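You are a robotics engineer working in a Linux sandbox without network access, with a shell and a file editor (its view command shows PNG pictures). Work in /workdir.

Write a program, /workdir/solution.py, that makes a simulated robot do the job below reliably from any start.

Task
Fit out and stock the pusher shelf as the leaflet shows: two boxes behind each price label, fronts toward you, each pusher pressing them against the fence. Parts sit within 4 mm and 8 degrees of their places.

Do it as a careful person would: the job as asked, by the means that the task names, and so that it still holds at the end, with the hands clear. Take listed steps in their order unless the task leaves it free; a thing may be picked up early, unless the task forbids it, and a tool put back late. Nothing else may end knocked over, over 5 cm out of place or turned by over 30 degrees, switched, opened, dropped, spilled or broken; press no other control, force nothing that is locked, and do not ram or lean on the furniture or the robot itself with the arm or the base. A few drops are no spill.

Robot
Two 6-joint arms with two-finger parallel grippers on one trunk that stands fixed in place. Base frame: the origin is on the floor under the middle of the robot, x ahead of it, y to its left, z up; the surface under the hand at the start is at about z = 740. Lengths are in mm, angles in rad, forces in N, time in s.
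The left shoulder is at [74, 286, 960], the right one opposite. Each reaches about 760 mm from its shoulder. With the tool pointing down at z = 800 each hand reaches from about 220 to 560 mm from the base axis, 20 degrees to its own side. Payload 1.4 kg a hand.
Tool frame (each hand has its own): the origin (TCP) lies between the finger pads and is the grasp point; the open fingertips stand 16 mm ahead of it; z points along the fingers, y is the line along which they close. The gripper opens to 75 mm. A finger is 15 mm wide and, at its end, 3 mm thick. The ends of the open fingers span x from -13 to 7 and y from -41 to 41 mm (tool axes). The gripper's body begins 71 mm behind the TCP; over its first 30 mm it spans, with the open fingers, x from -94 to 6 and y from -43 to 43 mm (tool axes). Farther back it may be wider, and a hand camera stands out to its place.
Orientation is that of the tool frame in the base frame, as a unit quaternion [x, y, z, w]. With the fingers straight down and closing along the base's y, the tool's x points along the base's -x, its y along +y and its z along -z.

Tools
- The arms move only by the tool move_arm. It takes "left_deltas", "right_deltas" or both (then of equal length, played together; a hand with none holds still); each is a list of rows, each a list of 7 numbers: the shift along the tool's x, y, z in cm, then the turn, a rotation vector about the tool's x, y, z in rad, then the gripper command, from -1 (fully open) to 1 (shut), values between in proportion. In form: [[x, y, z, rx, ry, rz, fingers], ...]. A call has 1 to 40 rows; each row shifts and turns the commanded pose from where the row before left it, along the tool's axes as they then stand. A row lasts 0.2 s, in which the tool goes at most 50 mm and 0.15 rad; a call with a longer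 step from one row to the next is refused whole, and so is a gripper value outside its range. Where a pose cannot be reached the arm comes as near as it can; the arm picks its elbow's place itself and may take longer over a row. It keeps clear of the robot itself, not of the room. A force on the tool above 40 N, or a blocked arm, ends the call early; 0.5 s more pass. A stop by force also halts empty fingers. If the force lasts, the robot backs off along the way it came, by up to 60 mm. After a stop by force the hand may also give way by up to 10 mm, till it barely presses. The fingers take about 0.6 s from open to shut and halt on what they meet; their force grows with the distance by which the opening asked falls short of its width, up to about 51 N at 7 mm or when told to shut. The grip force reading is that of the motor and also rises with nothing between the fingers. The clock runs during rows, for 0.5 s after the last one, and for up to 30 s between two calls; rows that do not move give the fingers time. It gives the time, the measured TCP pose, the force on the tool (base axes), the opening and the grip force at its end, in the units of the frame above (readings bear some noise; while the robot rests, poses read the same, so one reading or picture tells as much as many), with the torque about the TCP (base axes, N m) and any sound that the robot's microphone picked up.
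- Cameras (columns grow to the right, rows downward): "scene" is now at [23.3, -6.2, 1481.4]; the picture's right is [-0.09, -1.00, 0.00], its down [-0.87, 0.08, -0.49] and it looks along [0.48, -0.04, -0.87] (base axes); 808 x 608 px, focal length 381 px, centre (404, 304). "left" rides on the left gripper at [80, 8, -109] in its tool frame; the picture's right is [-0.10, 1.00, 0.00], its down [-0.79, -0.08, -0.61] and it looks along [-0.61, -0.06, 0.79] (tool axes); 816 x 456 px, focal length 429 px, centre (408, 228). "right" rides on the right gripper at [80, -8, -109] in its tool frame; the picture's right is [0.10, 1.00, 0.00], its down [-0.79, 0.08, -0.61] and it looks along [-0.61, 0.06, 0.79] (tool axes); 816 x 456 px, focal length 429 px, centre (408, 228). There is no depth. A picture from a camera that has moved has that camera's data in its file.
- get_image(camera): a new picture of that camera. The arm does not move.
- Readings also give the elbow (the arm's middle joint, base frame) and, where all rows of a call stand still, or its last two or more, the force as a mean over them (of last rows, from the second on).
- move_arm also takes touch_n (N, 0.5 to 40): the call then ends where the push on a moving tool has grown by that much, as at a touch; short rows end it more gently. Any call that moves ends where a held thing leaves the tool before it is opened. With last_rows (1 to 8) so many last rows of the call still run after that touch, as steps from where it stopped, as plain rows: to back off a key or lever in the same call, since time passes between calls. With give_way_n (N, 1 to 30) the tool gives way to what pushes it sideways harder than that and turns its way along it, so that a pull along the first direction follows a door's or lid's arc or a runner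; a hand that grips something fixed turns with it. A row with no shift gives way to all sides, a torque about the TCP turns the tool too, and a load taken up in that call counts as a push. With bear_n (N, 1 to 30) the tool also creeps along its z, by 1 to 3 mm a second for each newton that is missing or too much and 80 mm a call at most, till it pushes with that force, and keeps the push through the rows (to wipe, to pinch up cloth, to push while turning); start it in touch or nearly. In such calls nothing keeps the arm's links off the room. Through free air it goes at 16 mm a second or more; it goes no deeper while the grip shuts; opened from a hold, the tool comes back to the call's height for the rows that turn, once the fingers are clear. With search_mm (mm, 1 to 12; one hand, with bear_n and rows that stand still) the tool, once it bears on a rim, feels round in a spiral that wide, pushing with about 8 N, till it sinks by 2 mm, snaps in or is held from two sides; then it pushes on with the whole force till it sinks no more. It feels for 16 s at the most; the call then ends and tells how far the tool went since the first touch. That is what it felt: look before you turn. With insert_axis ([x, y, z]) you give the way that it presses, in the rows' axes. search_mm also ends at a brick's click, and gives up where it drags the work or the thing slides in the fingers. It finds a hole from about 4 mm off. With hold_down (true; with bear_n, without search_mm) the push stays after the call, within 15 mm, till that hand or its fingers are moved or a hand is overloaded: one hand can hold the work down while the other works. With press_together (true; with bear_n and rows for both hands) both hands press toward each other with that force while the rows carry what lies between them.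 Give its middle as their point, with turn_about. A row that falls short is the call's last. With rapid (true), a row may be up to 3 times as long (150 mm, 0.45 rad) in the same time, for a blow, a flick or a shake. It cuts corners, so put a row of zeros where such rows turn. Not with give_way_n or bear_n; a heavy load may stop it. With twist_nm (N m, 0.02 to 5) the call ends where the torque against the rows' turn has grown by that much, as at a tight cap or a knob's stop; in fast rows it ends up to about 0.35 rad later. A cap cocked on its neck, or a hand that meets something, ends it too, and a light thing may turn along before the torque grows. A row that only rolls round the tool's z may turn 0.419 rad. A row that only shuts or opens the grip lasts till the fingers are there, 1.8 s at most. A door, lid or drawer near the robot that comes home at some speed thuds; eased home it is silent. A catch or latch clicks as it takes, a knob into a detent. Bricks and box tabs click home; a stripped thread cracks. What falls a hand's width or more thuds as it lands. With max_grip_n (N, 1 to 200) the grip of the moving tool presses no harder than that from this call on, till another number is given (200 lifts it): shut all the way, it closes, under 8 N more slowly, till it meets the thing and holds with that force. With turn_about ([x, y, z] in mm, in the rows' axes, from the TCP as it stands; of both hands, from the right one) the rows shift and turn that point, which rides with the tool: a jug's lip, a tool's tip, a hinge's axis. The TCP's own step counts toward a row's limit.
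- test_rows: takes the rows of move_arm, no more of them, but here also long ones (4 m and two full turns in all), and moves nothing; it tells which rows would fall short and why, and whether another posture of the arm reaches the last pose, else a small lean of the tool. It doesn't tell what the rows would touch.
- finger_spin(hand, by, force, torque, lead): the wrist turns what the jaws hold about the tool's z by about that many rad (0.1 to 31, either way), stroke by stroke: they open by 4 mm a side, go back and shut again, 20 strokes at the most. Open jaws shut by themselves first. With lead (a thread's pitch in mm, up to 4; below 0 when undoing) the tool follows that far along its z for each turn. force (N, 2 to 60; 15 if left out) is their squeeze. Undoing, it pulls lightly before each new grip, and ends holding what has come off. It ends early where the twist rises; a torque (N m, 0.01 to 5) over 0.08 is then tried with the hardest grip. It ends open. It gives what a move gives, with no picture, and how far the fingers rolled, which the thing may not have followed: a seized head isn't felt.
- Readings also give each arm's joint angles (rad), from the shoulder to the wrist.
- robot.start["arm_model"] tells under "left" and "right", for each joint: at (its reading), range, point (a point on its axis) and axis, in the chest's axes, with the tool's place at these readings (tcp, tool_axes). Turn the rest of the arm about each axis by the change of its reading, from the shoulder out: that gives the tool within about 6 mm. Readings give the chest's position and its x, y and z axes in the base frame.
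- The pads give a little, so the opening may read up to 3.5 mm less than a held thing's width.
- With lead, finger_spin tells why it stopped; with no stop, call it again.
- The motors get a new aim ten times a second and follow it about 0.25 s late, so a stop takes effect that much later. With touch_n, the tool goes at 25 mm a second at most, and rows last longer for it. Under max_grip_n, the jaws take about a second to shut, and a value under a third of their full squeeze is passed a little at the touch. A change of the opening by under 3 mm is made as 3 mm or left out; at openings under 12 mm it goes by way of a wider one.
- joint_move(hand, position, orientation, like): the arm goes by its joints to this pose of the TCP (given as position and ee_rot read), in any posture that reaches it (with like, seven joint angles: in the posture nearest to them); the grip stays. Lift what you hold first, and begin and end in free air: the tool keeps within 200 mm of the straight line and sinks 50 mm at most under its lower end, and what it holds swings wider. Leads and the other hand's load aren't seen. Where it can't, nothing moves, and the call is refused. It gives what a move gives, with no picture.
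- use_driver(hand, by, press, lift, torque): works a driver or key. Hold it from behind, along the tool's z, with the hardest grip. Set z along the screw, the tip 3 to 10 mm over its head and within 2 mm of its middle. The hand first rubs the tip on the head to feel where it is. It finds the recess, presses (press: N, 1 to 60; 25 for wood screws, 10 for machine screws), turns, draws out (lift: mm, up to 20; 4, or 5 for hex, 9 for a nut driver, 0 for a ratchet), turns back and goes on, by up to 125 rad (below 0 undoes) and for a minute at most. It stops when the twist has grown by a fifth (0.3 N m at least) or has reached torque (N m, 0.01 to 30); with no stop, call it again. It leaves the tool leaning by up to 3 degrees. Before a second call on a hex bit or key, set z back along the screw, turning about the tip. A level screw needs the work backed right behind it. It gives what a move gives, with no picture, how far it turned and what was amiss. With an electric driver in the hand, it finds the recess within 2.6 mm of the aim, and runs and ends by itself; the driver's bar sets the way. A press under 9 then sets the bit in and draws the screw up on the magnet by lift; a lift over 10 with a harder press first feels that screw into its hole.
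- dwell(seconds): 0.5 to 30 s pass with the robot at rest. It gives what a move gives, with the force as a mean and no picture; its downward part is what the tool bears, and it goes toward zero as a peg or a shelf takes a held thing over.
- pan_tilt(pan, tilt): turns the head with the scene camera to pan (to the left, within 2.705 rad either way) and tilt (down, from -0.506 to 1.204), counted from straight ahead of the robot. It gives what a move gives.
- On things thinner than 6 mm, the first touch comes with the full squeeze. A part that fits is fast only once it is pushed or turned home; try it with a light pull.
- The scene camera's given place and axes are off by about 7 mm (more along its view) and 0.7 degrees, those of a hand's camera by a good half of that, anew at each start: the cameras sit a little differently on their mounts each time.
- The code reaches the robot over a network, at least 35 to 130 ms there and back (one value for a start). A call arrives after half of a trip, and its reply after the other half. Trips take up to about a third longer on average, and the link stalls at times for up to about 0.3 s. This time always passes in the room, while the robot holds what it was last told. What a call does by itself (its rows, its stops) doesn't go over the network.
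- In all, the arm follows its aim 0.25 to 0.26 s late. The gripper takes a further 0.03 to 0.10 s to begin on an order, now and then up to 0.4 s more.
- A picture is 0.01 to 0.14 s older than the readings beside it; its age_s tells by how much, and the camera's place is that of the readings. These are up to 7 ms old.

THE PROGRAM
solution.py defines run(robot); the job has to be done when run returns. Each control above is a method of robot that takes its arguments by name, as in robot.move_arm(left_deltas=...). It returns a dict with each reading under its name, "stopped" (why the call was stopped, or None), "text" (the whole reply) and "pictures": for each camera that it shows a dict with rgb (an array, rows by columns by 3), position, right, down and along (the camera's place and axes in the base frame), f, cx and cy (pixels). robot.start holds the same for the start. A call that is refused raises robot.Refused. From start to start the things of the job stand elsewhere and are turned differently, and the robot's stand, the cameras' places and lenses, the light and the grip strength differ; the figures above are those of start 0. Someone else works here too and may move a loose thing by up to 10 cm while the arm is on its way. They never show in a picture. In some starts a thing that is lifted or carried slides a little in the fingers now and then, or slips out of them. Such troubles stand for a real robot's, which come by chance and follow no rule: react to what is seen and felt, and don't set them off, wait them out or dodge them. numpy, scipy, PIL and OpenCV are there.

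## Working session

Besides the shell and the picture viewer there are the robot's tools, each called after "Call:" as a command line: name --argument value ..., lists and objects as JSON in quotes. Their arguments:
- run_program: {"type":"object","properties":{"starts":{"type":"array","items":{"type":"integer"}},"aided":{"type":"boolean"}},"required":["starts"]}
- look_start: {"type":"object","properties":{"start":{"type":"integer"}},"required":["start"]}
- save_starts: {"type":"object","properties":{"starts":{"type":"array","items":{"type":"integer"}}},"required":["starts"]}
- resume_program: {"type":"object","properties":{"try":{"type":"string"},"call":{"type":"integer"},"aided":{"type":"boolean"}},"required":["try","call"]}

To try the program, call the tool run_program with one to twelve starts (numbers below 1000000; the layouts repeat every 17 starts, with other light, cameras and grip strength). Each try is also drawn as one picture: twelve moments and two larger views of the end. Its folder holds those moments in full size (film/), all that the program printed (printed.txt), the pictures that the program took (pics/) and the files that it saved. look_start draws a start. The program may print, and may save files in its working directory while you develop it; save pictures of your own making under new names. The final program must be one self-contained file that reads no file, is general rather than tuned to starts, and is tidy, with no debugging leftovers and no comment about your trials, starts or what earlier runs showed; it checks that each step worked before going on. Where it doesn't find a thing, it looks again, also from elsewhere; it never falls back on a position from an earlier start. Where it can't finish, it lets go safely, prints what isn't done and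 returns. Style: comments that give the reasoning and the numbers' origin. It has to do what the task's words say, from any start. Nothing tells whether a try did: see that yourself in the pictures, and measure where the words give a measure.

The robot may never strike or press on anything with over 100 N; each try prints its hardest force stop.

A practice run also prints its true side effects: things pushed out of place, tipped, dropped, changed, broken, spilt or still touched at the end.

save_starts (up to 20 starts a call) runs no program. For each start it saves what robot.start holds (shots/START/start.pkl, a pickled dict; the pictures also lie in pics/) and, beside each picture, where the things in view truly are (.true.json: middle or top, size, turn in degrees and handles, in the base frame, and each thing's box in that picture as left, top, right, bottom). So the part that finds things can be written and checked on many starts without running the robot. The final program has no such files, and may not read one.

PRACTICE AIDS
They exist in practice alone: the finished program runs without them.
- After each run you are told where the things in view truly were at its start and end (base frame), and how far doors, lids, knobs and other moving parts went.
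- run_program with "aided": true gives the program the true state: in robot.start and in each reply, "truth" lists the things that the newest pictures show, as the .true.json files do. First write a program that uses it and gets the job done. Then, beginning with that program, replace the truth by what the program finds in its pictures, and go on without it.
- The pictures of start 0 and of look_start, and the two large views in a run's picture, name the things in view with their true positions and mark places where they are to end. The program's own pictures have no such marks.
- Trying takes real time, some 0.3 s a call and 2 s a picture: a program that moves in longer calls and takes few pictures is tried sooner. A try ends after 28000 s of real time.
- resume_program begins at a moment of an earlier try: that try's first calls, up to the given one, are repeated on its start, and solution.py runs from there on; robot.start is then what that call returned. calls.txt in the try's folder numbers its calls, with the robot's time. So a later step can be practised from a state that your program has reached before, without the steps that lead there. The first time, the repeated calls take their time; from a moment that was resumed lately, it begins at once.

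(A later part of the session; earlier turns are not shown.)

```bash
cd /workdir && cat src/g_job.py
```

```text
# ------------------------------------------------------------------ handling

PARK = np.array([-0.85, -0.2, 1.8, 1.2, np.pi / 2, 0])      # out of the head camera's view of the table

# How things go in: the height of the rim above their seat, the height below which an end is surely
# in (the soft arm's readings sink up to 6 mm into what they press on), 1 if the ends go inside the
# rim and -1 if over it, and the pitch (degrees) that keeps one end above the rim as the other enters.
SEATS = {"divider": (12, 6.5, 1, 5.5), "fence": (12, 6.5, 1, 2.8), "strip": (17, 7.5, -1, 3.2),
         "rose": (54, 48.5, 1, 8), "tea": (54, 48.5, 1, 8), "plaster": (54, 48.5, 1, 13)}
MASS = {"divider": 0.06, "fence": 0.1, "strip": 0.06, "rose": 0.1, "tea": 0.1, "plaster": 0.05}
FREE_SIGHT = (0, -0.27), (0.9, 0.25)            # middle and half size of a hand picture's part without fingers
SQUEEZE = {"rose": 30, "tea": 30, "plaster": 22}            # N; a plaster box caves in at about 37


class Entry:
    """The way of a held thing into its seat, one end first. Places are given by the foot of that
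    leading end: along toward the end of its seat, aside and up, all from where it will rest."""

    def __init__(self, arm, seat):
        self.arm, self.seat = arm, seat
        self.rim, self.within, self.inward, self.pitch = SEATS[arm.held.kind]
        rooms = {}
        for self.end in (-1, 1):
            # The end on the camera's side is nearest to the wrist's axes and wanders least.
            rooms[self.end] = min(arm.room(self.at(-5, 0, self.rim + 4)), 0.12) + 0.01 * self.end * arm.grip[0, 0]
        self.end = max(rooms, key=rooms.get)

    def at(self, along, aside, up, level=False, yaw=0):
        """The tool's pose."""
        tip = self.end * self.arm.held.shape.high[0]
        return (shift(z=up) @ self.seat @ shift(tip + along * self.end * self.inward, aside) @ turn(2, yaw * DEG)
                @ turn(1, 0 if level else self.end * self.pitch * DEG) @ shift(-tip) @ inv(self.arm.grip))

    def ends(self):
        """The places of the leading and of the trailing end."""
        thing = self.arm.held
        tips = np.outer([self.end, -self.end], [thing.shape.high[0], 0, 0])
        off = put(thing.T, tips) - put(self.seat, tips)
        return np.c_[(off @ self.seat[:3, :2]) * [self.end * self.inward, 1], off[:, 2]]

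    def entered(self):
        """Whether each end is below the rim."""
        return self.ends()[:, 2] < self.within


class Worker:
    """The two arms at work in the world. One moves at a time; the other is parked."""

    def __init__(self, robot):
        self.robot, self.world = robot, None
        self.source = None                      # where the thing in hand was taken from the table
        self.arms = [Arm(robot, name) for name in SIDE]

    # ---- getting about

    def outline(self, arm):
        """Points on the hand and on what it holds, in the tool's axes."""
        points = hand_points(round(arm.opening))
        return np.vstack([points, put(arm.grip, own_points(arm.held.kind))]) if arm.held else points

    def travel(self, arm, q):
        way = route(arm, q, self.outline(arm), Relief(self.world.solids(without=arm.held)))
        check(way, "no clear way for the hand")
        # The last leg is a move of its own, so that it starts from where the arm has really got to.
        for part in filter(None, (way[:-1], way[-1:])):
            stopped = arm.swing(*part)
            check(not stopped, stopped)

    def park(self, arms):
        for arm in arms:
            if np.abs(arm.q - PARK).max() > 0.15:
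                self.travel(arm, PARK)

    def go(self, arm, T):
        self.park(other for other in self.arms if other is not arm)
        self.travel(arm, arm.joints_for(T))

    def glide(self, arm, *poses, step=15):
        stopped = arm.move(*poses, step=step)
        check(not stopped, stopped)

    def creep(self, arm, T, stages=3):
        """A short move in stages, each of which takes back what friction has bent the last one by."""
        start = arm.T
        for k in range(stages):
            self.glide(arm, blend(start, T, (k + 1) / stages), step=5)

    # ---- looking with the hand

    def sight(self, arm, wanted=None, reach=9):
        """Take a hand picture and learn from it. The view's `found` tells each thing's match and
        number of points."""
        world, view = self.world, arm.look()
        used = [t for t in world.things if t is not arm.held and t is not world.leaflet]
        if arm.held:
            arm.check_grip(view)
        # A camera that is farther off than a fit reaches has to be found first.
        for wide in (False, True) if arm.calibrated else (True,):
            view.T, view.C = view.expected
            if wide:
                aim_camera(view, used, world.things, *((24, [0]) if arm.calibrated else (75, np.arange(-9, 10, 3))))
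            view.found = world.refine(view, used, wanted, reach)
            match, counts = np.array(list(view.found.values())).T
            view.matched = counts.sum() > 80 and match @ counts / counts.sum() > 0.36
            if view.matched or counts.sum() < 400:
                break
        if view.matched:
            arm.learn(view)
        if arm.held:
            arm.held.T = arm.T @ arm.grip
        return view

    def lookouts(self, arm, target, distances):
        """Tool poses, well above everything and within the table's width (there are walls beyond),
        from which the hand's camera sees the target."""
        T = looks_at(arm, target, distances)
        T = T[self.world.within(T[:, :3, 3], -400, 400, 560)]
        return T[Relief(self.world.solids()).gap(T, hand_points(75)[::3], WIDE) > 60]

    def nearer_arm(self, point):
        return self.arms[int(point[1] < 0)]

    def side_views(self, arm, thing):
        """Hand pictures of a thing, one after another, from about 35 degrees beside it and with as
        much of it in sight as can be."""
        T = self.lookouts(arm, put(thing.T, thing.shape.high * [0, 0, 0.5]), (260, 330))
        cameras = T @ arm.mount
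        eyes = put(inv(thing.T), cameras[:, :3, 3])
        costs = np.abs(np.abs(eyes[:, 1]) / np.linalg.norm(eyes, axis=1) - 0.6) + np.abs(eyes[:, 0]) / 1000
        costs += np.linalg.norm(arm.joints_for(T) - arm.q, axis=1) / 20
        points = put(thing.T, block(*np.linspace(thing.shape.low, thing.shape.high, 3).T))
        P = put_all(inv(cameras), points)
        costs += (np.abs(P[..., :2] / P[..., 2:] - FREE_SIGHT[0]) > FREE_SIGHT[1]).any(2).mean(1)
        others = [t for t in self.world.things if t is not thing]
        for k in np.argsort(costs)[:40]:
            depths = [t.shape.hit(put(inv(t.T), cameras[k, :3, 3]), (points - cameras[k, :3, 3]) @ t.T[:3, :3])[0]
                      for t in others]
            costs[k] += (np.min(depths, 0) < 1).mean() - 1
        for _ in range(min(len(T), 3)):
            k = costs.argmin()
            costs += 2 * (np.linalg.norm(eyes - eyes[k], axis=1) < 120)
            self.go(arm, T[k])
            yield self.sight(arm, None if thing.home else thing, 25)

    def inspect(self, thing):
        """Confirm where a loose thing stands and which way it faces."""
        thing.inspected = any(view.found[thing][0] > 0.36 and self.world.check_front(view, thing)
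                              for view in self.side_views(self.nearer_arm(thing.T[:3, 3]), thing))
        if thing.inspected:
            self.world.note_ground(thing)
        return thing.inspected

    def search_around(self, point):
        """Look down on a point of the table with a hand's camera, for the parts that are missing."""
        arm = self.nearer_arm(point)
        T = self.lookouts(arm, point, (380, 440))
        if len(T):
            self.go(arm, T[(T @ arm.mount)[:, 2, 3].argmax()])
            self.world.find_missing(Finder(self.sight(arm).halved()))

    def account_for_parts(self):
        """Make sure of every loose part: one that is overlooked could be run into."""
        world = self.world
        places = list(put(world.shelf.T, block((-100, 120), (0, 230, -230, 440, -440), [0])))
        for _ in range(40):
            unsure = [t for t in world.parts if not (t.home or t.inspected)]
            if unsure:
                thing = max(unsure, key=lambda t: t.T[1, 3])
                if not self.inspect(thing):
                    note("   NOT THERE", thing.kind, show(thing.T))
                    world.parts.remove(thing)
                    places.insert(0, thing.T[:3, 3])
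            elif world.missing() and places:
                self.search_around(places.pop(0))
        check(not world.missing(), "not found standing on the table: " + ", ".join(world.missing()))

    def seated(self, arm, thing, seat):
        """Whether a part that has just been let go sits in its seat, the right way round."""
        shown = False
        for view in self.side_views(arm, thing):
            thing.T, shown = seat, shown or view.found[thing][0] > 0.5
            if verdict := seating(view, thing, self.world.things, SEATS[thing.kind][0]):
                return verdict > 0 and self.world.check_front(view, thing) >= 0
        if not shown:
            thing.home, thing.inspected = None, False
            raise Trouble(f"the {thing.kind} is not to be seen in its seat")
        return True

    def calibrate(self, arm):
        """Look at the shelf from five postures, each as unlike the earlier ones as can be."""
        T = self.lookouts(arm, put(self.world.shelf.T, np.array([40, 60 * arm.side, 20])), (280, 340))
        q = arm.joints_for(T)
        novelty, seen, matches = -np.linalg.norm(q - np.median(q, 0), axis=1), [], 0
        for k in range(5):
            seen.append(novelty.argmax())
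            novelty = np.linalg.norm(q[:, None] - q[seen], axis=2).min(1)
            self.go(arm, T[seen[-1]])
            if k == 0:
                note("   fingers", arm.find_fingers())
            matches += self.sight(arm).matched
        arm.calibrated = matches >= 4
        if not arm.calibrated:
            arm.forget()
            raise Trouble(f"the {arm.name} hand's pictures don't fit the shelf")

    # ---- taking and leaving

    def take(self, arm, thing, grip, opening):
        arm.open_to(opening)
        for rise, least in ((2 * RISE, 0.2), (RISE, 0.32)):
            above, lean = hover(arm, thing.T @ grip.take, rise, astride=True)
            if np.isfinite(lean):
                self.go(arm, above)
                view = self.sight(arm, thing)
                check(view.found[thing][0] > least, f"the {thing.kind} is not where it was")
        T = thing.T @ grip.take
        arm.settle(hover(arm, T, RISE, astride=True)[0], 2, 1, 2)
        self.glide(arm, T)
        arm.settle(T)
        note("   at grip", tw(inv(arm.T) @ T), arm.room(T))
        check(arm.miss(T)[0] < 5, "the fingers met something")
        arm.open_to(0, max_grip_n=SQUEEZE.get(thing.kind, 200))
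        arm.play(arm.still(2))
        check(-3.5 < arm.opening - grip.width < 2.5 + grip.span - grip.width, "the fingers missed")
        # The pads centre the thing and turn it flat; in their own plane it stays where it was.
        short = twist(untwist(inv(T) @ arm.T) * [1, 0, 1, 0, 1, 0])
        arm.hold(thing, inv(grip.T @ short), grip.release)
        arm.load = MASS[thing.kind]
        self.glide(arm, hover(arm, arm.T, RISE, astride=True)[0])
        if grip.slant:
            arm.hold(thing, inv(grip.held_at(arm.opening) @ short), grip.release)

    def let_go(self, arm, rest):
        """Leave the held thing, which will come to rest at this pose."""
        arm.relax()
        arm.held.T, arm.held, arm.load = rest, None, 0.0
        arm.open_to(arm.release)
        self.glide(arm, hover(arm, arm.T, RISE)[0], step=10)

    def bring(self, arm, stop):
        """Carry the held thing to above a stop, and see there how it sits in the fingers."""
        for _ in range(3):
            grip = arm.grip
            self.go(arm, hover(arm, arm.tool_for(shift(stop.beyond) @ stop.T), stop.rise + RISE * arm.swung)[0])
            self.sight(arm)
            if arm.grip is grip or arm.swung:
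                break

    def set_down(self, arm, stop):
        self.bring(arm, stop)
        T = arm.tool_for(stop.T)
        self.glide(arm, shift(z=6) @ T, step=10)
        arm.settle(shift(z=6) @ T, 1.5, 0.5, 2)
        self.glide(arm, shift(z=-9) @ T, step=4)
        rest = arm.T @ inv(T) @ stop.T
        self.let_go(arm, standing(*rest[:2, 3], yaw_of(rest)))

    def put_back(self, arm):
        """Set the held thing down on the table, if possible where it came from."""
        planner = Planner([arm], arm.held, self.world.solids(without=arm.held), self.world.ground)
        stop = planner.resting_place(arm, arm.tool_for(pose()), self.source)
        check(stop, "no place to set it down")
        self.set_down(arm, stop)

    def put_below(self, arm):
        """The last resort: lower the held thing onto whatever lies below it."""
        thing, relief = arm.held, Relief(self.world.solids(without=arm.held))
        arm.move(shift(z=-relief.gap(arm.T, self.outline(arm))) @ arm.T, step=8)
        self.let_go(arm, standing(*thing.T[:2, 3], yaw_of(thing.T)))

    def seat_part(self, arm, stop):
        """Put a thin part in as a person would: one end first, pecking about until it drops below
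        the rim; then along to the seat's end, which lines up the other end; then level."""
        entry, kind = Entry(arm, stop.T), arm.held.kind
        at, rim = entry.at, entry.rim
        asides = np.arange(-5, 5.1, 0.25)
        odds = np.exp(-0.5 * (asides / 1.8) ** 2)   # of the seat's lying there; it has 1.2 mm of play a side
        strays = [0]                            # by how much the joints' friction bends the way down
        for along in [-5] * 4 + [-8] * 6:
            aside = asides[gaussian_filter1d(odds, 3).argmax()] - np.mean(strays)
            self.glide(arm, at(along, aside, rim + 4), step=12)
            arm.settle(at(along, aside, rim + 4), 0.6, 0.2, 2)
            self.glide(arm, at(along, aside, min(rim - 15, -1)), step=5)
            note("peck", along, aside, entry.ends().ravel())
            if entry.entered()[0]:
                break
            odds[np.abs(asides - entry.ends()[0, 1]) < 1.1] *= 0.2
            strays.append(entry.ends()[0, 1] - aside)
            arm.relax()
        check(entry.entered()[0], f"the {kind} did not find its way in")
        # The end stays pressed down meanwhile, or it climbs the wall that it is pushed against.
        aside = entry.ends()[0, 1]
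        for along in (10, 16):
            self.glide(arm, at(along, aside, min(rim - 12, 2)), step=4)
            note("slid", entry.ends().ravel())
            if entry.ends()[0, 0] < along - 5:
                break
        else:
            raise Trouble(f"the {kind} did not meet the end of its seat")
        along = entry.ends()[0, 0] + 2
        self.glide(arm, at(along, aside, -2, True), step=2)
        note("down", entry.ends().ravel())
        # If the other end has caught on the rim, work it in: along, to and fro sideways, and down.
        for _ in range(2):
            if entry.ends()[:, 2].max() > 3.5:
                self.glide(arm, *(at(along, aside, -3, True, yaw) for yaw in (1.5, -1.5, 0)), step=2)
                note("pushed", entry.ends().ravel())
        # With one end in a slot it can't fall over, and a look tells more about the other end than
        # the readings do. The strip would fall off its rib, so it has to be in with both.
        _, asides, ups = entry.ends().T
        inside = entry.entered()[0] and ups[1] < rim if entry.inward > 0 else entry.entered().all() and abs(asides.mean()) < 4.5
        check(inside, f"the {kind} did not go down")

    def watch(self, arm):
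        """Look at the held thing. To make up for a wide swing, the hand would have to lean onto its neighbours."""
        self.sight(arm)
        check(not arm.swung, f"the {arm.held.kind} has swung round in the fingers")

    def lower_box(self, arm, stop):
        """Lower a box between two dividers, which leave it 5 mm: one end first, then over to that
        side, level, and back to the middle. A box that catches turns in the fingers, which the
        readings don't show, so the camera watches."""
        entry, kind, off = Entry(arm, stop.T), arm.held.kind, 0
        at, rim = entry.at, entry.rim
        for _ in range(4):
            self.glide(arm, at(off - 8, 0, rim + 12), step=12)
            self.creep(arm, at(off - 8, 0, rim - 12))
            self.watch(arm)
            note("peck", off - 8, 0, entry.ends().ravel())
            if entry.entered()[0]:
                self.creep(arm, at(off + 3, 0, rim - 11), 2)
                self.creep(arm, at(off + 3, 0, rim - 15, True), 2)
                self.watch(arm)
                note("levelled", entry.ends().ravel())
                if entry.entered().all():
                    break
            off += 5 if entry.entered()[0] else -5
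            arm.relax()
            self.glide(arm, shift(z=20) @ arm.T)
        else:
            raise Trouble(f"the {kind} box did not find its way in")
        self.creep(arm, at(off, 0, 10, True), 2)
        if arm.room(shift(z=10) @ stop.end @ inv(arm.grip)) > 0.05:
            entry.seat = stop.end
            self.glide(arm, at(off, 0, 9, True), step=6)
        arm.settle(at(off, 0, 7, True), 1, 0.5, 2)
        self.glide(arm, at(off, 0, -5, True), step=4)
        self.sight(arm)
        note("down", entry.ends().ravel())
        check(entry.ends()[:, 2].max() < 8, f"the {kind} box did not go all the way down")

    def plan(self, things, goals):
        """The cheapest first carry toward a goal for any of these things: its planner, hand, grip and stop."""
        world, plans = self.world, []
        for thing in things:
            planner = Planner(self.arms, thing, world.solids(without=thing), world.ground)
            if leg := planner.first_leg(goals, min([plan[0] for plan in plans], default=np.inf)):
                plans.append((leg[0], planner, *leg[1:]))
        check(plans, "none is within reach")
        return min(plans, key=lambda plan: plan[0])[1:]

    def carry(self, kind, goals, home):
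        """Bring a loose thing of this kind to one of the goals, or at least a stage nearer."""
        things = [t for t in self.world.parts if t.kind == kind and not t.home]
        for _ in range(3):
            planner, arm, grip, stop = self.plan(things, goals)
            thing = planner.thing
            note("leg", arm.name, kind, show(thing.T), show(grip.T), grip.slant, "goal" if stop in goals else "relay", show(stop.T))
            if not thing.home:
                self.source = thing.T
            try:
                self.take(arm, thing, grip, planner.opening(arm, grip)[0])
                thing.home = None
                if stop not in goals:
                    return self.set_down(arm, stop)
                self.bring(arm, stop)
                check(not arm.swung, f"the {kind} has swung round in the fingers")
                (self.lower_box if kind in LANES else self.seat_part)(arm, stop)
            except Trouble:
                thing.inspected = False
                arm.mishaps[grip] += 1
                raise
            thing.home = home
            if kind in LANES:
                # One that leans toward the robot falls back on its foot.
                middle = put(thing.T, thing.shape.low * [0, 1, 0]) + thing.shape.high[1] * self.world.shelf.T[:3, 0]
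                self.let_go(arm, standing(*middle[:2], yaw_of(stop.T), TABLE + DECK))
                view = self.sight(arm, thing)
                note("placed", view.found[thing], tw(inv(stop.end) @ thing.T))
                return
            self.let_go(arm, stop.T)
            if self.seated(arm, thing, stop.T):
                return
            things = [thing]

    def shove(self, lane, distance, overrun):
        """Move a pusher by this distance with shut fingers."""
        world, pusher = self.world, self.world.pushers[lane]
        fixed = Relief(STAND + solids_of(t for t in world.things if t is not pusher and t not in world.boxes_in(lane)))
        plan = Planner(self.arms, pusher, world.solids(without=pusher), world.ground).shove(distance, overrun, fixed)
        check(plan, "the pusher is out of reach")
        arm, start, mark = plan
        along = world.shelf.T[:3, 0] * np.sign(distance)
        arm.open_to(0)
        self.go(arm, hover(arm, start, 35)[0])
        self.sight(arm)
        self.glide(arm, start)
        arm.settle(start, 1.5, 1, 2)
        for _ in range(4):
            self.glide(arm, mark, step=12)
            note("shove", arm.name, tw(inv(pose(mark[:3, 3])) @ pose(arm.T[:3, 3]))[:3], arm.force)
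            if (mark - arm.T)[:3, 3] @ along < 2:
                break
        if distance > 0:
            arm.relax()
        pusher.T = world.pusher_at(lane, PUSHER_LOCK if distance > 0 else stocked_travel(lane))
        self.glide(arm, pose(-12 * along) @ arm.T, hover(arm, pose(-12 * along) @ arm.T, 35)[0])


def stocked_travel(lane):
    """How far back two boxes that stand against the fence hold their pusher."""
    return FENCE_FACE + 4 * SHAPES[lane].high[1] - SHAPES["pusher"].low[0] - PUSHER_X


# ------------------------------------------------------------------ the job

class Job(Worker):

    head_error = pose()                         # the head camera's true pose in its given one

    def filled(self, home):
        return any(t.home == home for t in self.world.parts)

    def stock(self, lane, home):
        world = self.world
        backs = [put(inv(world.shelf.T) @ t.T, t.shape.corners)[:, 0].max() for t in world.boxes_in(lane)]
        # The fingers pass above the fence, but need 14 mm between two boxes.
        self.carry(lane, lane_goals(world.shelf, lane, max(backs, default=FENCE_FACE - 11) + 14), home)

    def release(self, lane):
        """Pull a pusher off its lock, and see that it has pressed the boxes against the fence.
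        They hide it from the head's camera."""
        world, (back, front) = self.world, self.world.boxes_in(lane)
        before = [(t, t.T) for t in (world.pushers[lane], back, front)]
        self.shove(lane, -18, -20)
        world.close_up(lane)
        for view in self.side_views(self.nearer_arm(back.T[:3, 3]), back):
            note("released", np.array([view.found[t] for t, _ in before]).ravel())
            if view.found[back][0] > 0.42 and view.found[back][1] > 50:
                return
        for thing, T in before:
            thing.T = T
        raise Trouble("the boxes have not moved up to the fence")

    def stages_left(self):
        """What the leaflet shows and is not done yet, stage by stage: the names of each stage's
        steps, and what does them. Within a stage the order is free."""
        world = self.world

        def fitting(kind, seats):
            return {name: functools.partial(self.carry, kind, seat_goals(world.shelf, kind, y), name)
                    for name, y in seats.items() if not self.filled(name)}

        # The middle lane comes first, while the hand can still lean over the outer ones.
        rows = [{f"{row} {lane} box": functools.partial(self.stock, lane, f"{row} {lane} box")
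                 for lane in ("tea", "plaster", "rose") if not self.filled(f"{row} {lane} box")}
                for row in ("front", "back")]
        unfilled = [lane for lane in LANES if len(world.boxes_in(lane)) < 2]
        locks = {f"lock the {lane} pusher": functools.partial(self.shove, lane, PUSHER_LOCK + 2 - world.travel(lane), 4)
                 for lane in unfilled if world.travel(lane) < PUSHER_LOCK - 6}
        releases = {f"release the {lane} pusher": functools.partial(self.release, lane)
                    for lane in LANES if lane in unfilled or world.travel(lane) > stocked_travel(lane) + 4}
        stages = [fitting("divider", {f"divider {k + 1}": y for k, y in enumerate(POCKET_YS)}),
                  fitting("fence", {"fence": 0}), fitting("strip", {"price strip": 0}), locks, *rows, releases]
        return list(filter(None, stages))

    def survey(self):
        self.park(self.arms)
        view = View(self.robot.get_image(camera="scene")["pictures"]["scene"])
        view.T, view.C = view.given @ self.head_error, spread(2, 0.2) if self.world else view.C
        view.hidden = view.cover(STAND[:1] + [s for arm in self.arms for s in arm.solids()], 3)
        finder = Finder(view)
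        self.world = self.world or World(finder)
        self.world.survey(finder)
        self.head_error = inv(view.given) @ view.T
        return view

    def find_shelf(self):
        """The first look. With the head straight and tilted by 1 rad, the whole table is in view."""
        for arm in self.arms:
            arm.swing(PARK)
        for pan, tilt in ((0, 1.0), (0.2, 0.85), (-0.2, 0.85), (0, 1.15), (0, 0.7)):
            self.robot.pan_tilt(pan=pan, tilt=tilt)
            with contextlib.suppress(Trouble):
                self.survey()
                break
        check(self.world, "the shelf and its leaflet are not in sight")
        self.robot.pan_tilt(pan=0, tilt=1.0)

    def look_round(self):
        for arm in self.arms:
            if not arm.calibrated:
                self.calibrate(arm)
        self.survey()
        self.account_for_parts()

    def recover(self, last):
        """Put back what a hand holds, and lift the hands clear."""
        for arm in self.arms:
            if arm.held and last:
                self.put_below(arm)
            elif arm.held:
                arm.relax()
                arm.move(hover(arm, arm.T, RISE)[0])
                self.put_back(arm)
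            elif np.abs(arm.q - PARK).max() > 0.15:
                arm.relax()
                arm.open_to(max(arm.opening + 10, 20))
                arm.move(hover(arm, arm.T, RISE)[0])

    def attempt(self, name, action):
        """Whether an action has worked. After trouble, the hands are made free for the next one."""
        for k in range(5):
            try:
                self.recover(k == 4) if k else action()
                return k == 0
            except (Trouble, self.robot.Refused) as trouble:
                print(f"{name}: {trouble}")
        return False

    def work(self):
        """Each round looks afresh and takes a step of the first stage that is not done, so one that
        has failed is tried again. One that keeps failing lets the others of its stage go first."""
        self.find_shelf()
        tries = collections.Counter()
        while max(tries.values(), default=0) < 12 and not any(arm.held for arm in self.arms):
            if not self.attempt("looking round", self.look_round):
                tries["looking round"] += 4
            elif stages := self.stages_left():
                name = min(stages[0], key=lambda name: tries[name] // 5)
                note("STEP", name)
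                tries[name] += 1
                self.attempt(name, stages[0][name])
            else:
                return


def run(robot):
    job = Job(robot)
    try:
        job.work()
        job.park(job.arms)
    except (Trouble, robot.Refused) as trouble:
        print(f"Stopped: {trouble}")
    left = [name for stage in job.stages_left() for name in stage] if job.world else ["everything"]
    print("Not done: " + ", ".join(left) if left else "The shelf is fitted out and stocked.")
```

```bash
cd /workdir && cat dev/range.sh; grep -n "step\|fence" runs/023_start75/log.txt | head -60 | cut -c1-220
```

```text
f () 
{ 
    awk -v a=$2 -v b=$3 '{n=substr($1,2)+0} n>=a && n<=b' runs/$1/log.txt | sed 's/ sh0.*corr/ corr/; s/\[.stops so.*//' | cut -c1-170
}
129:[287 472] STEP fence
130:[287 472] leg right fence [433.7 -26.2 740.    0.    0.  -91. ] [-20.   0.  44. 180.  20.  -0.] 0 goal [494.9   7.4 750.    0.    0.  -89.4]
148:[330 532] leg right fence [495.3  10.  755.5   0.2   2.1 -89.4] [-10.   0.  44. 180.  20.  -0.] 0 relay [396.4 -36.9 740.    0.    0.  -90. ]
```

```bash
cd /workdir && sed -n 120,200p runs/023_start75/log.txt | cut -c1-210
```

```text
[270 446]   look r sh0.76/331 di0.67/53 di0.72/227 corr [ 0.26 -0.35 -0.5   0.07  0.02  0.06] true-est [-1.7  1.   0.1] dyaw 0.1 tilt 1 (est 1) w=2.1
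[274 452] peck -5 0.0 [-6.97 -0.43  1.91 -5.94 -0.83 20.21]
[275 454] slid [ 1.56 -1.07  0.2   2.66 -1.08 19.11]
[276 456] down [ 2.59 -0.43 -0.15  2.6  -0.14  1.43]
[281 464]    RESTING 0.7
[283 464]   look r sh0.59/415 pu0.58/102 di0.63/57 di0.73/137 st0.75/180 te0.64/50 fe0.54/278 di0.69/231 corr [-1.16 -0.24  0.72 -0.03 -0.11 -0.09]  w=13.1
[283 464]    seating [0.69 0.25 0.32 0.39]
[285 471]    RESTING 0.9
[287 472] survey: pushers [np.float64(0.0), np.float64(0.0), np.float64(0.0)] missing []
[287 472] STEP fence
[287 472] leg right fence [433.7 -26.2 740.    0.    0.  -91. ] [-20.   0.  44. 180.  20.  -0.] 0 goal [494.9   7.4 750.    0.    0.  -89.4]
[291 485]   look r sh0.59/643 pu0.66/127 pu0.53/89 di0.62/146 di0.72/188 st0.78/190 ro0.63/31 te0.50/83 te0.55/68 fe0.64/260 corr [ 0.76 -0.19 -0.81 -0.01  0.11  0.06] true-est [-0.7  0.9  0. ] dyaw -0.5 tilt 0
[294 488]   look r sh0.59/623 pu0.63/94 pu0.48/206 di0.63/121 di0.64/156 st0.77/234 te0.61/63 te0.55/39 fe0.71/393 corr [-0.5   0.19  0.12 -0.02 -0.03 -0.08] true-est [-0.7  0.8  0. ] dyaw -0.6 tilt 0 (est 0) w
[299 494]    at grip [ 0.01 -0.01  0.31  0.11  0.08 -0.01] 0.93
[302 496]    bias opening 3.2
[305 499]    RESTING 0.5
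[308 501]    RESTING 0.5
[310 502]    slide [ 0.74 -0.94  0.99] 4.29 0.88
[310 502]   look r sh0.64/355 pu0.58/109 pu0.60/132 di0.62/147 di0.63/244 st0.80/238 ro0.63/45 te0.65/60 corr [-0.03  0.33 -0.17  0.04  0.02 -0.05] true-est [-1.6 -1.   0.2] dyaw -0.2 tilt 0 (est 0) w=3.2
[314 508] peck -5 0.0 [-3.62 -0.03  7.8  -3.28  0.49 23.13]
[319 513] peck -5 -1.73 [-5.59  0.3   4.43 -5.2   1.04 20.71]
[320 514] slid [-0.43  2.1  -5.26  0.24  0.71 16.05]
[321 516] down [-1.97  1.61 -1.36 -1.63 -0.61 13.65]
[322 519] pushed [-0.88  0.16  2.99 -0.85 -0.09  7.2 ]
[323 523] pushed [0.78 0.93 4.08 0.78 1.78 5.14]
[328 531]    RESTING 0.5
[330 532]   look r sh0.68/789 pu0.56/62 pu0.79/40 pu0.52/65 di0.68/122 di0.70/47 di0.73/135 di0.78/113 ro0.55/92 te0.50/108 te0.47/81 fe0.32/337 corr [-0.23 -0.6   0.42 -0.01 -0.07  0.07]  w=13.3
[330 532]    seating [0.36 0.3  0.64 0.36]
[330 532] leg right fence [495.3  10.  755.5   0.2   2.1 -89.4] [-10.   0.  44. 180.  20.  -0.] 0 relay [396.4 -36.9 740.    0.    0.  -90. ]
[334 539]   look r sh0.65/577 pu0.63/147 pu0.83/25 di0.70/136 di0.69/169 st0.80/165 ro0.62/48 ro0.53/32 te0.55/72 te0.62/51 fe0.71/279 corr [-0.27  0.    0.31 -0.04 -0.06 -0.  ] true-est [-0.2 -0.1  0.5] dyaw -
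[336 542]    RESTING 0.8
[337 542]    RESTING 0.5
[339 543]   look r sh0.63/765 pu0.70/78 pu0.48/147 di0.68/112 di0.63/232 st0.79/222 te0.62/62 te0.80/22 fe0.66/370 corr [ 0.1   0.12  0.36 -0.02  0.01 -0.03] true-est [-0.2 -0.1  0.5] dyaw -0.1 tilt 2 (est 2) w
[346 550]    at grip [-1.18  0.15 -0.96  0.13  0.15 -0.17] 0.49
[353 562]    RESTING 1.1
[357 568] survey: pushers [np.float64(0.0), np.float64(0.0), np.float64(0.0)] missing []
[357 568] STEP price strip
[357 568] leg right strip [345.  -20.1 740.    0.    0.   87.9] [  0.   0.  30. 180.   0. 180.] 0 relay [ 418.4 -236.9  740.     0.     0.   112.5]
[361 580]   look r sh0.68/484 pu0.54/83 pu0.68/19 di0.81/81 di0.76/49 fe0.68/309 st0.82/147 te0.62/26 corr [-0.42 -0.57 -0.31  0.02  0.04 -0.03] true-est [-0.2 -0.1  0. ] dyaw -0.4 tilt 0 (est 0) w=36.8
[364 583]   look r sh0.64/528 pu0.46/60 di0.70/18 fe0.59/295 st0.78/150 corr [ 0.55 -0.77  0.32  0.04 -0.01  0.07] true-est [-0.2  0.2  0. ] dyaw -0.4 tilt 0 (est 0) w=36.8
[369 588]    at grip [ 0.02  0.16  0.07  0.08 -0.15 -0.05] 0.79
[372 591]    bias opening 10.3
[375 595]    RESTING 0.5
[377 596]    slide [0.58 1.09 1.34] 5.06 0.72
[377 596]   look r sh0.53/604 pu0.67/67 pu0.62/156 di0.78/19 di0.69/111 fe0.59/286 corr [-0.92  0.21  0.43 -0.04 -0.05 -0.01] true-est [0.4 1.6 0.9] dyaw -0.6 tilt 1 (est 1) w=10.3
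[387 611] survey: pushers [np.float64(0.0), np.float64(0.0), np.float64(0.0)] missing []
[387 611] STEP price strip
[387 611] leg right strip [ 417.  -238.3  740.    -0.    -0.   112.4] [ 75.  -0.  30. 180.  10.  -0.] 0 goal [473.    7.1 750.    0.    0.  -89.4]
[391 620]   look r sh0.57/357 pu0.67/90 di0.81/27 di0.67/138 fe0.65/204 st0.84/152 corr [ 0.19 -0.42 -0.37  0.01  0.03 -0.02] true-est [-0.6  0.5  0. ] dyaw 0.3 tilt 0 (est 0) w=37.3
[394 623]   look r sh0.48/374 pu0.74/35 di0.73/66 fe0.58/179 st0.77/150 corr [-0.2  -0.14 -0.3   0.02  0.    0.07] true-est [-0.6  0.2  0. ] dyaw 0.3 tilt 0 (est 0) w=37.3
[400 629]    at grip [-0.26  0.58 -0.73 -0.03 -0.19 -0.14] 0.47
[403 631]    bias opening 10.1
[409 642]    slide [ 1.26 -1.66  0.65] 3.05 0.67
[409 642]   look r sh0.68/262 pu0.64/145 pu0.47/101 di0.66/23 di0.73/174 di0.65/199 fe0.69/168 corr [ 0.52 -0.5  -0.23  0.12  0.14  0.  ] true-est [ 1.5 -0.4  0.5] dyaw -0.0 tilt 0 (est 0) w=10.1
[413 647] peck -5 0.0 [-4.02  1.13  4.51 -4.7   1.89 25.7 ]
[414 648] slid [ 2.47  0.1   1.37  2.24  1.1  13.55]
[415 650] down [ 2.75  0.52 -0.21  2.75  0.31 -0.95]
[421 657]   look r sh0.58/407 pu0.60/63 pu0.80/36 pu0.60/79 di0.73/119 di0.73/136 di0.75/119 fe0.62/360 st0.75/222 ro0.47/86 te0.49/120 te0.57/36 corr [ 0.53 -0.16  0.07 -0.08  0.01  0.03]  w=15.2
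[421 657]    seating [0.75 0.38 0.37 0.31]
[424 663] survey: pushers [np.float64(0.0), np.float64(0.0), np.float64(0.0)] missing []
[424 663] STEP lock the rose pusher
[428 675]   look l sh0.73/242 pu0.65/224 pu0.50/66 di0.74/223 di0.78/137 di0.66/56 fe0.64/153 st0.60/70 corr [ 0.6  -0.22  0.43 -0.01  0.08 -0.1 ]  w=0.0
[431 680] shove left [-22.46   1.44  -7.22] [-15.7   4.8   0.7]
[432 681] shove left [-3.75  1.76 -6.44] [ 6.7 -3.9  0.5]
[433 682] shove left [ 1.59  0.34 -4.35] [ 8.2 -4.5  0. ]
[437 689]    RESTING 1.1
[441 693] survey: pushers [np.float64(134.5), np.float64(0.0), np.float64(0.0)] missing []
[441 693] STEP lock the tea pusher
[444 704]    RESTING 1.4
[446 705]   look r sh0.61/330 pu0.51/53 pu0.52/124 di0.65/61 di0.72/139 fe0.69/373 st0.74/251 ro0.63/91 ro0.66/17 te0.43/106 corr [-0.67 -0.   -0.12 -0.06 -0.11 -0.04]  w=0.0
[450 711] shove right [-11.11   1.56  -1.02] [-10.7  -4.3   1.8]
[451 712] shove right [ 0.96  0.47 -1.72] [-8.1 -2.2  2.2]
[456 720] survey: pushers [np.float64(134.5), np.float64(134.5), np.float64(0.0)] missing []
[456 720] STEP lock the plaster pusher
[460 730]   look r sh0.79/258 pu0.61/56 pu0.53/101 pu0.60/206 di0.78/79 di0.73/133 di0.64/166 di0.80/29 fe0.49/166 st0.68/97 ro0.70/38 te0.56/60 pl0.70/38 corr [ 0.12  0.1   0.2   0.05 -0.03  0.09]  w=0.0
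[462 735] shove right [-20.65   1.59  -6.86] [-14.6  -3.5   1.4]
[463 736] shove right [-7.95  0.92 -6.2 ] [-9.2 -0.4  0.1]
[464 737] shove right [-3.46  0.66 -5.61] [-6.1  0.3  0.1]
[465 738] shove right [ 2.54  0.33 -3.26] [ 2.7  2.2 -1.7]
[469 744]    RESTING 1.4
[473 748] survey: pushers [np.float64(134.5), np.float64(134.5), np.float64(134.5)] missing []
```

```bash
cd /workdir && cat src/c_vision.py | sed -n 1,300p
```

```text
# ------------------------------------------------------------------ matching edges in pictures

def sample(image, uv):
    """An image's values at an array of pixel places."""
    flat = uv.reshape(-1, 2).astype(np.float32)
    grid = np.resize(flat, (len(flat) // 1024 + 1, 1024, 2))    # remap limits its map's sides
    found = cv2.remap(image, grid, None, cv2.INTER_CUBIC, borderMode=cv2.BORDER_REPLICATE)
    return found.reshape(-1, image.shape[2])[:len(flat)].reshape(uv.shape[:-1] + image.shape[2:])


class View:
    """A picture, its camera's pose T with covariance C, and a mask of what the robot hides."""

    def __init__(self, picture):
        self.rgb = picture["rgb"]
        self.image = cv2.GaussianBlur(self.rgb.astype(np.float32), (0, 0), 0.6)
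        self.f, self.centre = picture["f"], np.array([picture["cx"], picture["cy"]]) - 0.5
        u, _, v = np.linalg.svd(np.array([picture[k] for k in ("right", "down", "along")]).T)
        self.given = pose(picture["position"], u @ v)
        self.T, self.C = self.given, spread(6, 0.6)
        self.size = np.array(self.rgb.shape[1::-1])
        self.hidden = np.zeros(self.rgb.shape[:2], bool)

    def halved(self):
        half = copy.copy(self)
        half.image = cv2.resize(self.image, None, fx=0.5, fy=0.5, interpolation=cv2.INTER_AREA)
        half.f, half.centre, half.size = self.f / 2, self.centre / 2 - 0.25, self.size // 2
        half.hidden = self.hidden[::2, ::2].copy()
        return half

    def pixels(self, points):
        P = put(inv(self.T), points)
        return self.centre + self.f * P[..., :2] / np.maximum(P[..., 2:], 1)

    def rays(self, uv):
        return np.c_[(uv - self.centre) / self.f, np.ones(len(uv))] @ self.T[:3, :3].T

    def on_level(self, uv, z):
        rays = self.rays(uv)
        return self.T[:3, 3] + rays * ((z - self.T[2, 3]) / np.minimum(rays[:, 2:], -1e-3))

    def shows(self, uv):
        ok = (uv > 4).all(-1) & (uv < self.size - 5).all(-1)
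        ok[ok] = ~self.hidden[uv[ok][:, 1].astype(int), uv[ok][:, 0].astype(int)]
        return ok

    def cover(self, solids, margin=0):
        """Mask of the pixels that convex solids (corners in base axes) cover."""
        mask = np.zeros(self.hidden.shape, np.uint8)
        for corners in solids:
            P = put(inv(self.T), corners)
            front, back = P[P[:, 2] >= 8], P[P[:, 2] < 8]
            if len(front):
                share = (front[:, None, 2:] - 8) / (front[:, None, 2:] - back[:, 2:])
                P = np.vstack([front, (front[:, None] + share * (back - front[:, None])).reshape(-1, 3)])
                uv = self.centre + self.f * P[:, :2] / P[:, 2:]
                cv2.fillConvexPoly(mask, cv2.convexHull(uv.round().astype(np.int32)), 1)
        return cv2.dilate(mask, np.ones((2 * margin + 1,) * 2)) > 0

    def cast(self, uv, things):
        """Depth, surface normal and surface number of what each pixel shows."""
        rays = self.rays(uv)
        depth, normal, surface = np.full(len(uv), 1e5), np.zeros((len(uv), 3)), np.full(len(uv), -1)
        for k, thing in enumerate(things):
            R = thing.T[:3, :3]
            d, face = thing.shape.hit((self.T[:3, 3] - thing.T[:3, 3]) @ R, rays @ R)
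            m = d < depth
            depth[m], normal[m] = d[m], thing.shape.planes[face[m], :3] @ R.T
            surface[m] = 2 * k + thing.shape.tint[face[m]]
        return depth, normal, surface

    def edges(self, thing, things, gap=6):
        """Points on the visible edges of a thing: edge number, place in the thing's axes,
        pixel, and the edge's normal in the picture (pointing outward on the outline)."""
        A, B = (thing.shape.corners[thing.shape.edges[:, k]] for k in (0, 1))
        M = inv(self.T) @ thing.T
        scale = self.f / np.maximum(put(M, (A + B) / 2)[:, 2], 100)
        count = np.clip(np.linalg.norm(B - A, axis=1) * scale / gap + 0.5, 0, 200).astype(int)
        edge = np.repeat(np.arange(len(count)), count)
        share = (np.arange(len(edge)) - np.repeat(np.cumsum(count) - count, count) + 0.5) / count[edge]
        X = A[edge] + (B - A)[edge] * share[:, None]
        P, along = put(M, X), (B - A)[edge] @ M[:3, :3].T
        z = np.maximum(P[:, 2:], 1)
        uv = self.centre + self.f * P[:, :2] / z
        tangent = along[:, :2] - P[:, :2] / z * along[:, 2:]
        length = np.linalg.norm(tangent, axis=1, keepdims=True) + 1e-9
        n = tangent[:, ::-1] * [-1, 1] / length
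        ok = (z[:, 0] > 30) & self.shows(uv) & ((length * self.f / z)[:, 0] > 4)
        edge, X, z, uv, n = edge[ok], X[ok], z[ok, 0], uv[ok], n[ok]
        # An edge shows where the rays just beside it meet different surfaces, one of them at it.
        (d1, n1, s1), (d2, n2, s2) = (self.cast(uv + k * n, things) for k in (-0.03, 0.03))
        ok = np.abs(np.minimum(d1, d2) - z) < 0.6 + 0.002 * z
        ok &= (s1 != s2) | ((n1 * n2).sum(1) < 0.95) | (np.abs(d1 - d2) > 4)
        n = n * np.where(d1 > d2, -1, 1)[:, None]
        twins = np.unique(np.c_[uv[ok] / 2, 2 * n[ok] ** 2].round(), axis=0, return_index=True)[1]
        ok = np.nonzero(ok)[0][np.sort(twins)]
        return edge[ok], X[ok], uv[ok], n[ok], np.abs(d1 - d2)[ok] > 1e4

    def steps(self, uv, n, reach):
        """Brightness steps along each normal: their offsets, and strengths from 0 to 1."""
        k = np.arange(-reach - 1.5, reach + 1.6, 0.5)
        line = uv[:, None] + k[:, None] * n[:, None]
        beside = (n[:, ::-1] * [1, -1])[:, None]
        profile = sum(sample(self.image, line + a * beside) for a in (-3, -1.5, 0, 1.5, 3)) / 5
        # The root evens out light and shade; a change of hue counts more than one of brightness.
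        root = 22 * np.sqrt(np.maximum(profile, 1))
        change = root[:, 2:] - root[:, :-2]
        slope = np.hypot(change.mean(2), 2.5 * change.std(2))
        a, b, c = slope[:, :-2], slope[:, 1:-1], slope[:, 2:]
        peak = (b > a) & (b >= c) & (b > 2)         # grain alone gives steps of about 1
        offset = k[2:-2] + 0.25 * peak * (a - c) / np.minimum(a - 2 * b + c, -1e-6)
        return offset, peak * b / (b + 5)

    def edge_field(self, blur):
        """Per pixel, the doubled direction of the brightness slope, saturating with its size."""
        root = np.sqrt(np.maximum(self.image, 0))
        gx, gy = (cv2.Sobel(root, cv2.CV_32F, *order) / 8 for order in ((1, 0), (0, 1)))
        xx, yy, xy = ((a * b).mean(2) for a, b in ((gx, gx), (gy, gy), (gx, gy)))
        field = np.dstack([xx - yy, 2 * xy]) / (xx + yy + 0.2 ** 2)[..., None]
        field[self.hidden] = 0
        return cv2.GaussianBlur(field, (0, 0), blur)


def doubled(n):
    return np.stack([n[..., 0] ** 2 - n[..., 1] ** 2, 2 * n[..., 0] * n[..., 1]], -1)


def fit(view, used, things, widths=(4, 2.5, 1.5, 1, 0.7), outline_only=False, expected={}):
    """Move the camera and the loose things among `used`, as far as their covariances allow, until
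    their edges lie on the picture's. Each round looks for steps within a narrower width (pixels).
    Updates poses and covariances; returns for each thing how well its edges match (0 to 1) and
    how many points of them show. `expected` holds poses to stay near, if not those to start from."""
    free = [view] + [t for t in used if t.C is not None]
    starts, size = [expected.get(b, b.T) for b in free], 6 * len(free)
    prior = np.zeros((size, size))
    for k, b in enumerate(free):
        prior[6 * k:6 * k + 6, 6 * k:6 * k + 6] = np.linalg.inv(b.C + spread(1e-3, 1e-4))
    for width in widths:
        parts = []
        for k, thing in enumerate(used):
            edge, X, uv, n, outline = view.edges(thing, things)
            if outline_only:
                edge, X, uv, n = edge[outline], X[outline], uv[outline], n[outline]
            M = inv(view.T) @ thing.T
            P = put(M, X)
            slope = view.f / P[:, 2:] * np.c_[n, -(n * P[:, :2]).sum(1) / P[:, 2]]
            J = np.zeros((len(X), size))
            J[:, :6] = -np.c_[slope, np.cross(P, slope)]
            if thing.C is not None:
                at, own = 6 * free.index(thing), slope @ M[:3, :3]
                J[:, at:at + 6] = np.c_[own, np.cross(X, own)]
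            # Points on one edge share their errors, so a long edge counts less than its points.
            trust = 1 / (2 + np.bincount(edge)[edge] / 10)
            parts.append((J, uv, n, trust, 2 * k + thing.shape.lengthwise[edge]))
        J, uv, n, trust, group = (np.concatenate(column) for column in zip(*parts))
        offset, strength = view.steps(uv, n, int(2 * width + 2))
        moved = np.concatenate([untwist(inv(T) @ b.T) for T, b in zip(starts, free)])
        x, each = np.zeros(size), np.arange(len(J))
        for _ in range(5):
            match = strength * np.exp(-0.5 * ((offset - (J @ x)[:, None]) / width) ** 2)
            best = match.argmax(1)
            weighted = J.T * (match[each, best] * trust / width ** 2)
            H = weighted @ J + prior
            x = np.linalg.solve(H, weighted @ offset[each, best] - prior @ moved)
        for k, b in enumerate(free):
            b.T = b.T @ twist(x[6 * k:6 * k + 6])
    C = np.linalg.inv(H)
    for k, b in enumerate(free):
        b.C = C[6 * k:6 * k + 6, 6 * k:6 * k + 6]
    # A thing that lies off along its length still matches on its long edges, so they and the
    # others are rated apart. A group of very few points takes the rating of all.
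    sums, counts = (np.bincount(group, w, 2 * len(used)).reshape(-1, 2) for w in (match[each, best], None))
    mean = sums.sum(1) / np.maximum(counts.sum(1), 1)
    return np.sqrt(((sums + 3 * mean[:, None]) / (counts + 3)).prod(1)), counts.sum(1)


def aim_camera(view, used, things, reach, rolls, tries=5):
    """Fit a camera whose pose is too uncertain for `fit` alone: slide the expected edges over the
    picture by up to `reach` pixels at several rolls, and refine the best few places."""
    found = [view.edges(t, things, 12) for t in used]
    X = np.vstack([put(t.T, f[1]) for t, f in zip(used, found)])
    direction = doubled(np.vstack([f[3] for f in found]))
    if len(X) < 10:
        return 0.0
    T0, C0, pad = view.T, view.C, reach + 80
    field = np.pad(view.edge_field(2.5), ((pad, pad), (pad, pad), (0, 0)))
    depth, places = np.median(put(inv(T0), X)[:, 2]), []
    for roll in rolls:
        view.T = T0 @ turn(2, roll * DEG)
        at = view.pixels(X).round().astype(int).clip(-70, view.size + 70) + pad
        score = sum(field[v - reach:v + reach + 1:3, u - reach:u + reach + 1:3] @ d
                    for (u, v), d in zip(at, direction)).astype(np.float32)
        for j, i in np.argwhere(score == cv2.dilate(score, np.ones((3, 3)))):
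            du, dv = (3 * i - reach) / view.f, (3 * j - reach) / view.f
            # The camera is off both in place and in direction; let each explain a part.
            step = np.r_[-0.3 * depth * du, -0.3 * depth * dv, 0, 0.65 * dv, -0.65 * du, 0]
            places.append((score[j, i], view.T @ twist(step)))
    results = []
    for _, T in sorted(places, key=lambda p: -p[0])[:tries]:
        view.T, view.C = T, C0
        match, counts = fit(view, used, things, (5, 3, 2, 1.2, 0.7))
        results.append((match @ counts / max(counts.sum(), len(X)), view.T))
    match, view.T = max(results, key=lambda r: r[0])
    view.C = C0
    return match


def locate(view, thing, things, mm, degrees, tries=3):
    """Find a thing near its pose, within so many mm and degrees on the level: score a grid of
    poses, and fit the best few. The camera stays. Returns the match and the number of points."""
    T0, camera = thing.T, (view.T, view.C)
    _, X, _, n, _ = view.edges(thing, things, 8)
    if len(X) < 8:
        return 0.0, 0
    pixel = np.median(put(inv(view.T) @ T0, X)[:, 2]) / view.f
    step = max(2 * pixel, mm / 9)
    shifts = np.arange(-mm, mm + 0.1, step)
    angles = np.linspace(-degrees, degrees, 2 * int(degrees * DEG * thing.shape.high[0] / step) + 3) * DEG
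    grid = np.meshgrid(shifts, shifts, angles, indexing="ij")
    poses = pose(T0[:3, 3]) @ standing(*grid, 0) @ pose(R=T0[:3, :3])
    uv = view.pixels(put_all(poses, X))
    u, v = np.moveaxis(uv.round().astype(int).clip(0, view.size - 1), -1, 0)
    score = (view.edge_field(0.6 * step / pixel)[v, u] * doubled(n)).sum(-1).mean(-1)
    score -= 0.02 * (grid[0] ** 2 + grid[1] ** 2) / mm ** 2
    peaks = np.flatnonzero(score == maximum_filter(score, 3))
    results = []
    for k in peaks[np.argsort(-score.flat[peaks])[:tries]]:
        thing.T, thing.C = poses.reshape(-1, 4, 4)[k], spread((mm / 2, mm / 2, 0), (0, 0, degrees / 2))
        view.T, view.C = camera
        match, counts = fit(view, [thing], things, (2.5, 1.5, 1, 0.7), expected={thing: T0})
        results.append((match[0] * min(1, counts[0] * 6 / (len(X) * 8)), counts[0], thing.T))
    view.T, view.C = camera
    match, count, thing.T = max(results, key=lambda r: r[0])
    return match, count


class Likeness:
    """How a thing looks in the fingers as it is taken, to follow it if it slides. It is seen almost
    edge on and printed lines run close to its edges, which would mislead a fit of its shape.
    All poses are in the tool's axes."""

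    BLURS = (4, 2, 0.8)
    FREEDOM = np.array([10, 0.5, 10, 0.5 * DEG, 10 * DEG, 0.5 * DEG])     # the pads leave it three ways to go

    def __init__(self, view, seat, shape, grip, opening):
        self.view, self.grip = view, grip
        view.T = seat
        view.hidden = view.cover(hand_solids(opening)[6:8], 4)
        grown = [put(grip, solid + 0.7 * np.sign(solid - solid.mean(0))) for solid in shape.solids]
        uv = 2.0 * np.random.default_rng(0).permutation(np.indices(view.size // 2).T.reshape(-1, 2))
        depth, _, surface = view.cast(uv, [Thing("held", pose(), shape=Shape(s)) for s in (grown, finger_solids(opening))])
        on = np.flatnonzero((surface == 0) & view.shows(uv))[:3000]
        self.points = seat[:3, 3] + view.rays(uv[on]) * depth[on, None]
        self.fields = self.fields_of(view)

    def fields_of(self, view):
        view.hidden = self.view.hidden
        return [view.edge_field(blur) for blur in self.BLURS]

    def seen(self, field, slides, count=None):
        """For each slide, the field at the thing's points, as one vector of unit length."""
        values = sample(field, self.view.pixels(put_all(slides, self.points[:count]))).reshape(len(slides), -1)
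        return values / (np.linalg.norm(values, axis=1, keepdims=True) + 1e-6)

    def polish(self, fields, slide):
        """Gauss-Newton steps toward the likest slide near this one. Returns its likeness and it."""
        u, nudges, pull = untwist(slide) / self.FREEDOM, np.tile([0.02, 0.2], 3), 0.06 ** 2
        for old, new in zip(self.fields[1:], fields[1:]):
            wanted = self.seen(old, pose()[None])[0]
            for _ in range(6):
                trials = u + np.vstack([np.zeros(6), np.diag(nudges), -np.diag(nudges)])
                values = self.seen(new, np.array([twist(v * self.FREEDOM) for v in trials]))
                J = (values[1:7] - values[7:]) / (2 * nudges[:, None])
                u = u + np.linalg.solve(J @ J.T + pull * np.eye(6), 1.3 * J @ (wanted - values[0]) - pull * u)
        return values[0] @ wanted - pull / 2 * u @ u, twist(u * self.FREEDOM)

    def follow(self, view):
        """How alike the thing looks in a later picture (0 to 1), and its pose there."""
        fields, grid = self.fields_of(copy.copy(view)), np.mgrid[-12:13:2, -8:21:2, -44:45:2]
        slides = (shift(grid[0], 0, grid[1]) @ turn(1, grid[2] * DEG)).reshape(-1, 4, 4)
        score = self.seen(fields[0], slides, 400) @ self.seen(self.fields[0], pose()[None], 400)[0]
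        score = score.reshape(grid.shape[1:]) - 0.001 * np.linalg.norm(grid, axis=0)
        peaks = np.flatnonzero(score == maximum_filter(score, 3))
        starts = [pose(), *slides[peaks[np.argsort(-score.flat[peaks])[:2]]]]
        likeness, slide = max((self.polish(fields, start) for start in starts), key=lambda r: r[0])
        return likeness, twist(untwist(slide) * [1, 0, 1, 0, 1, 0]) @ self.grip
```

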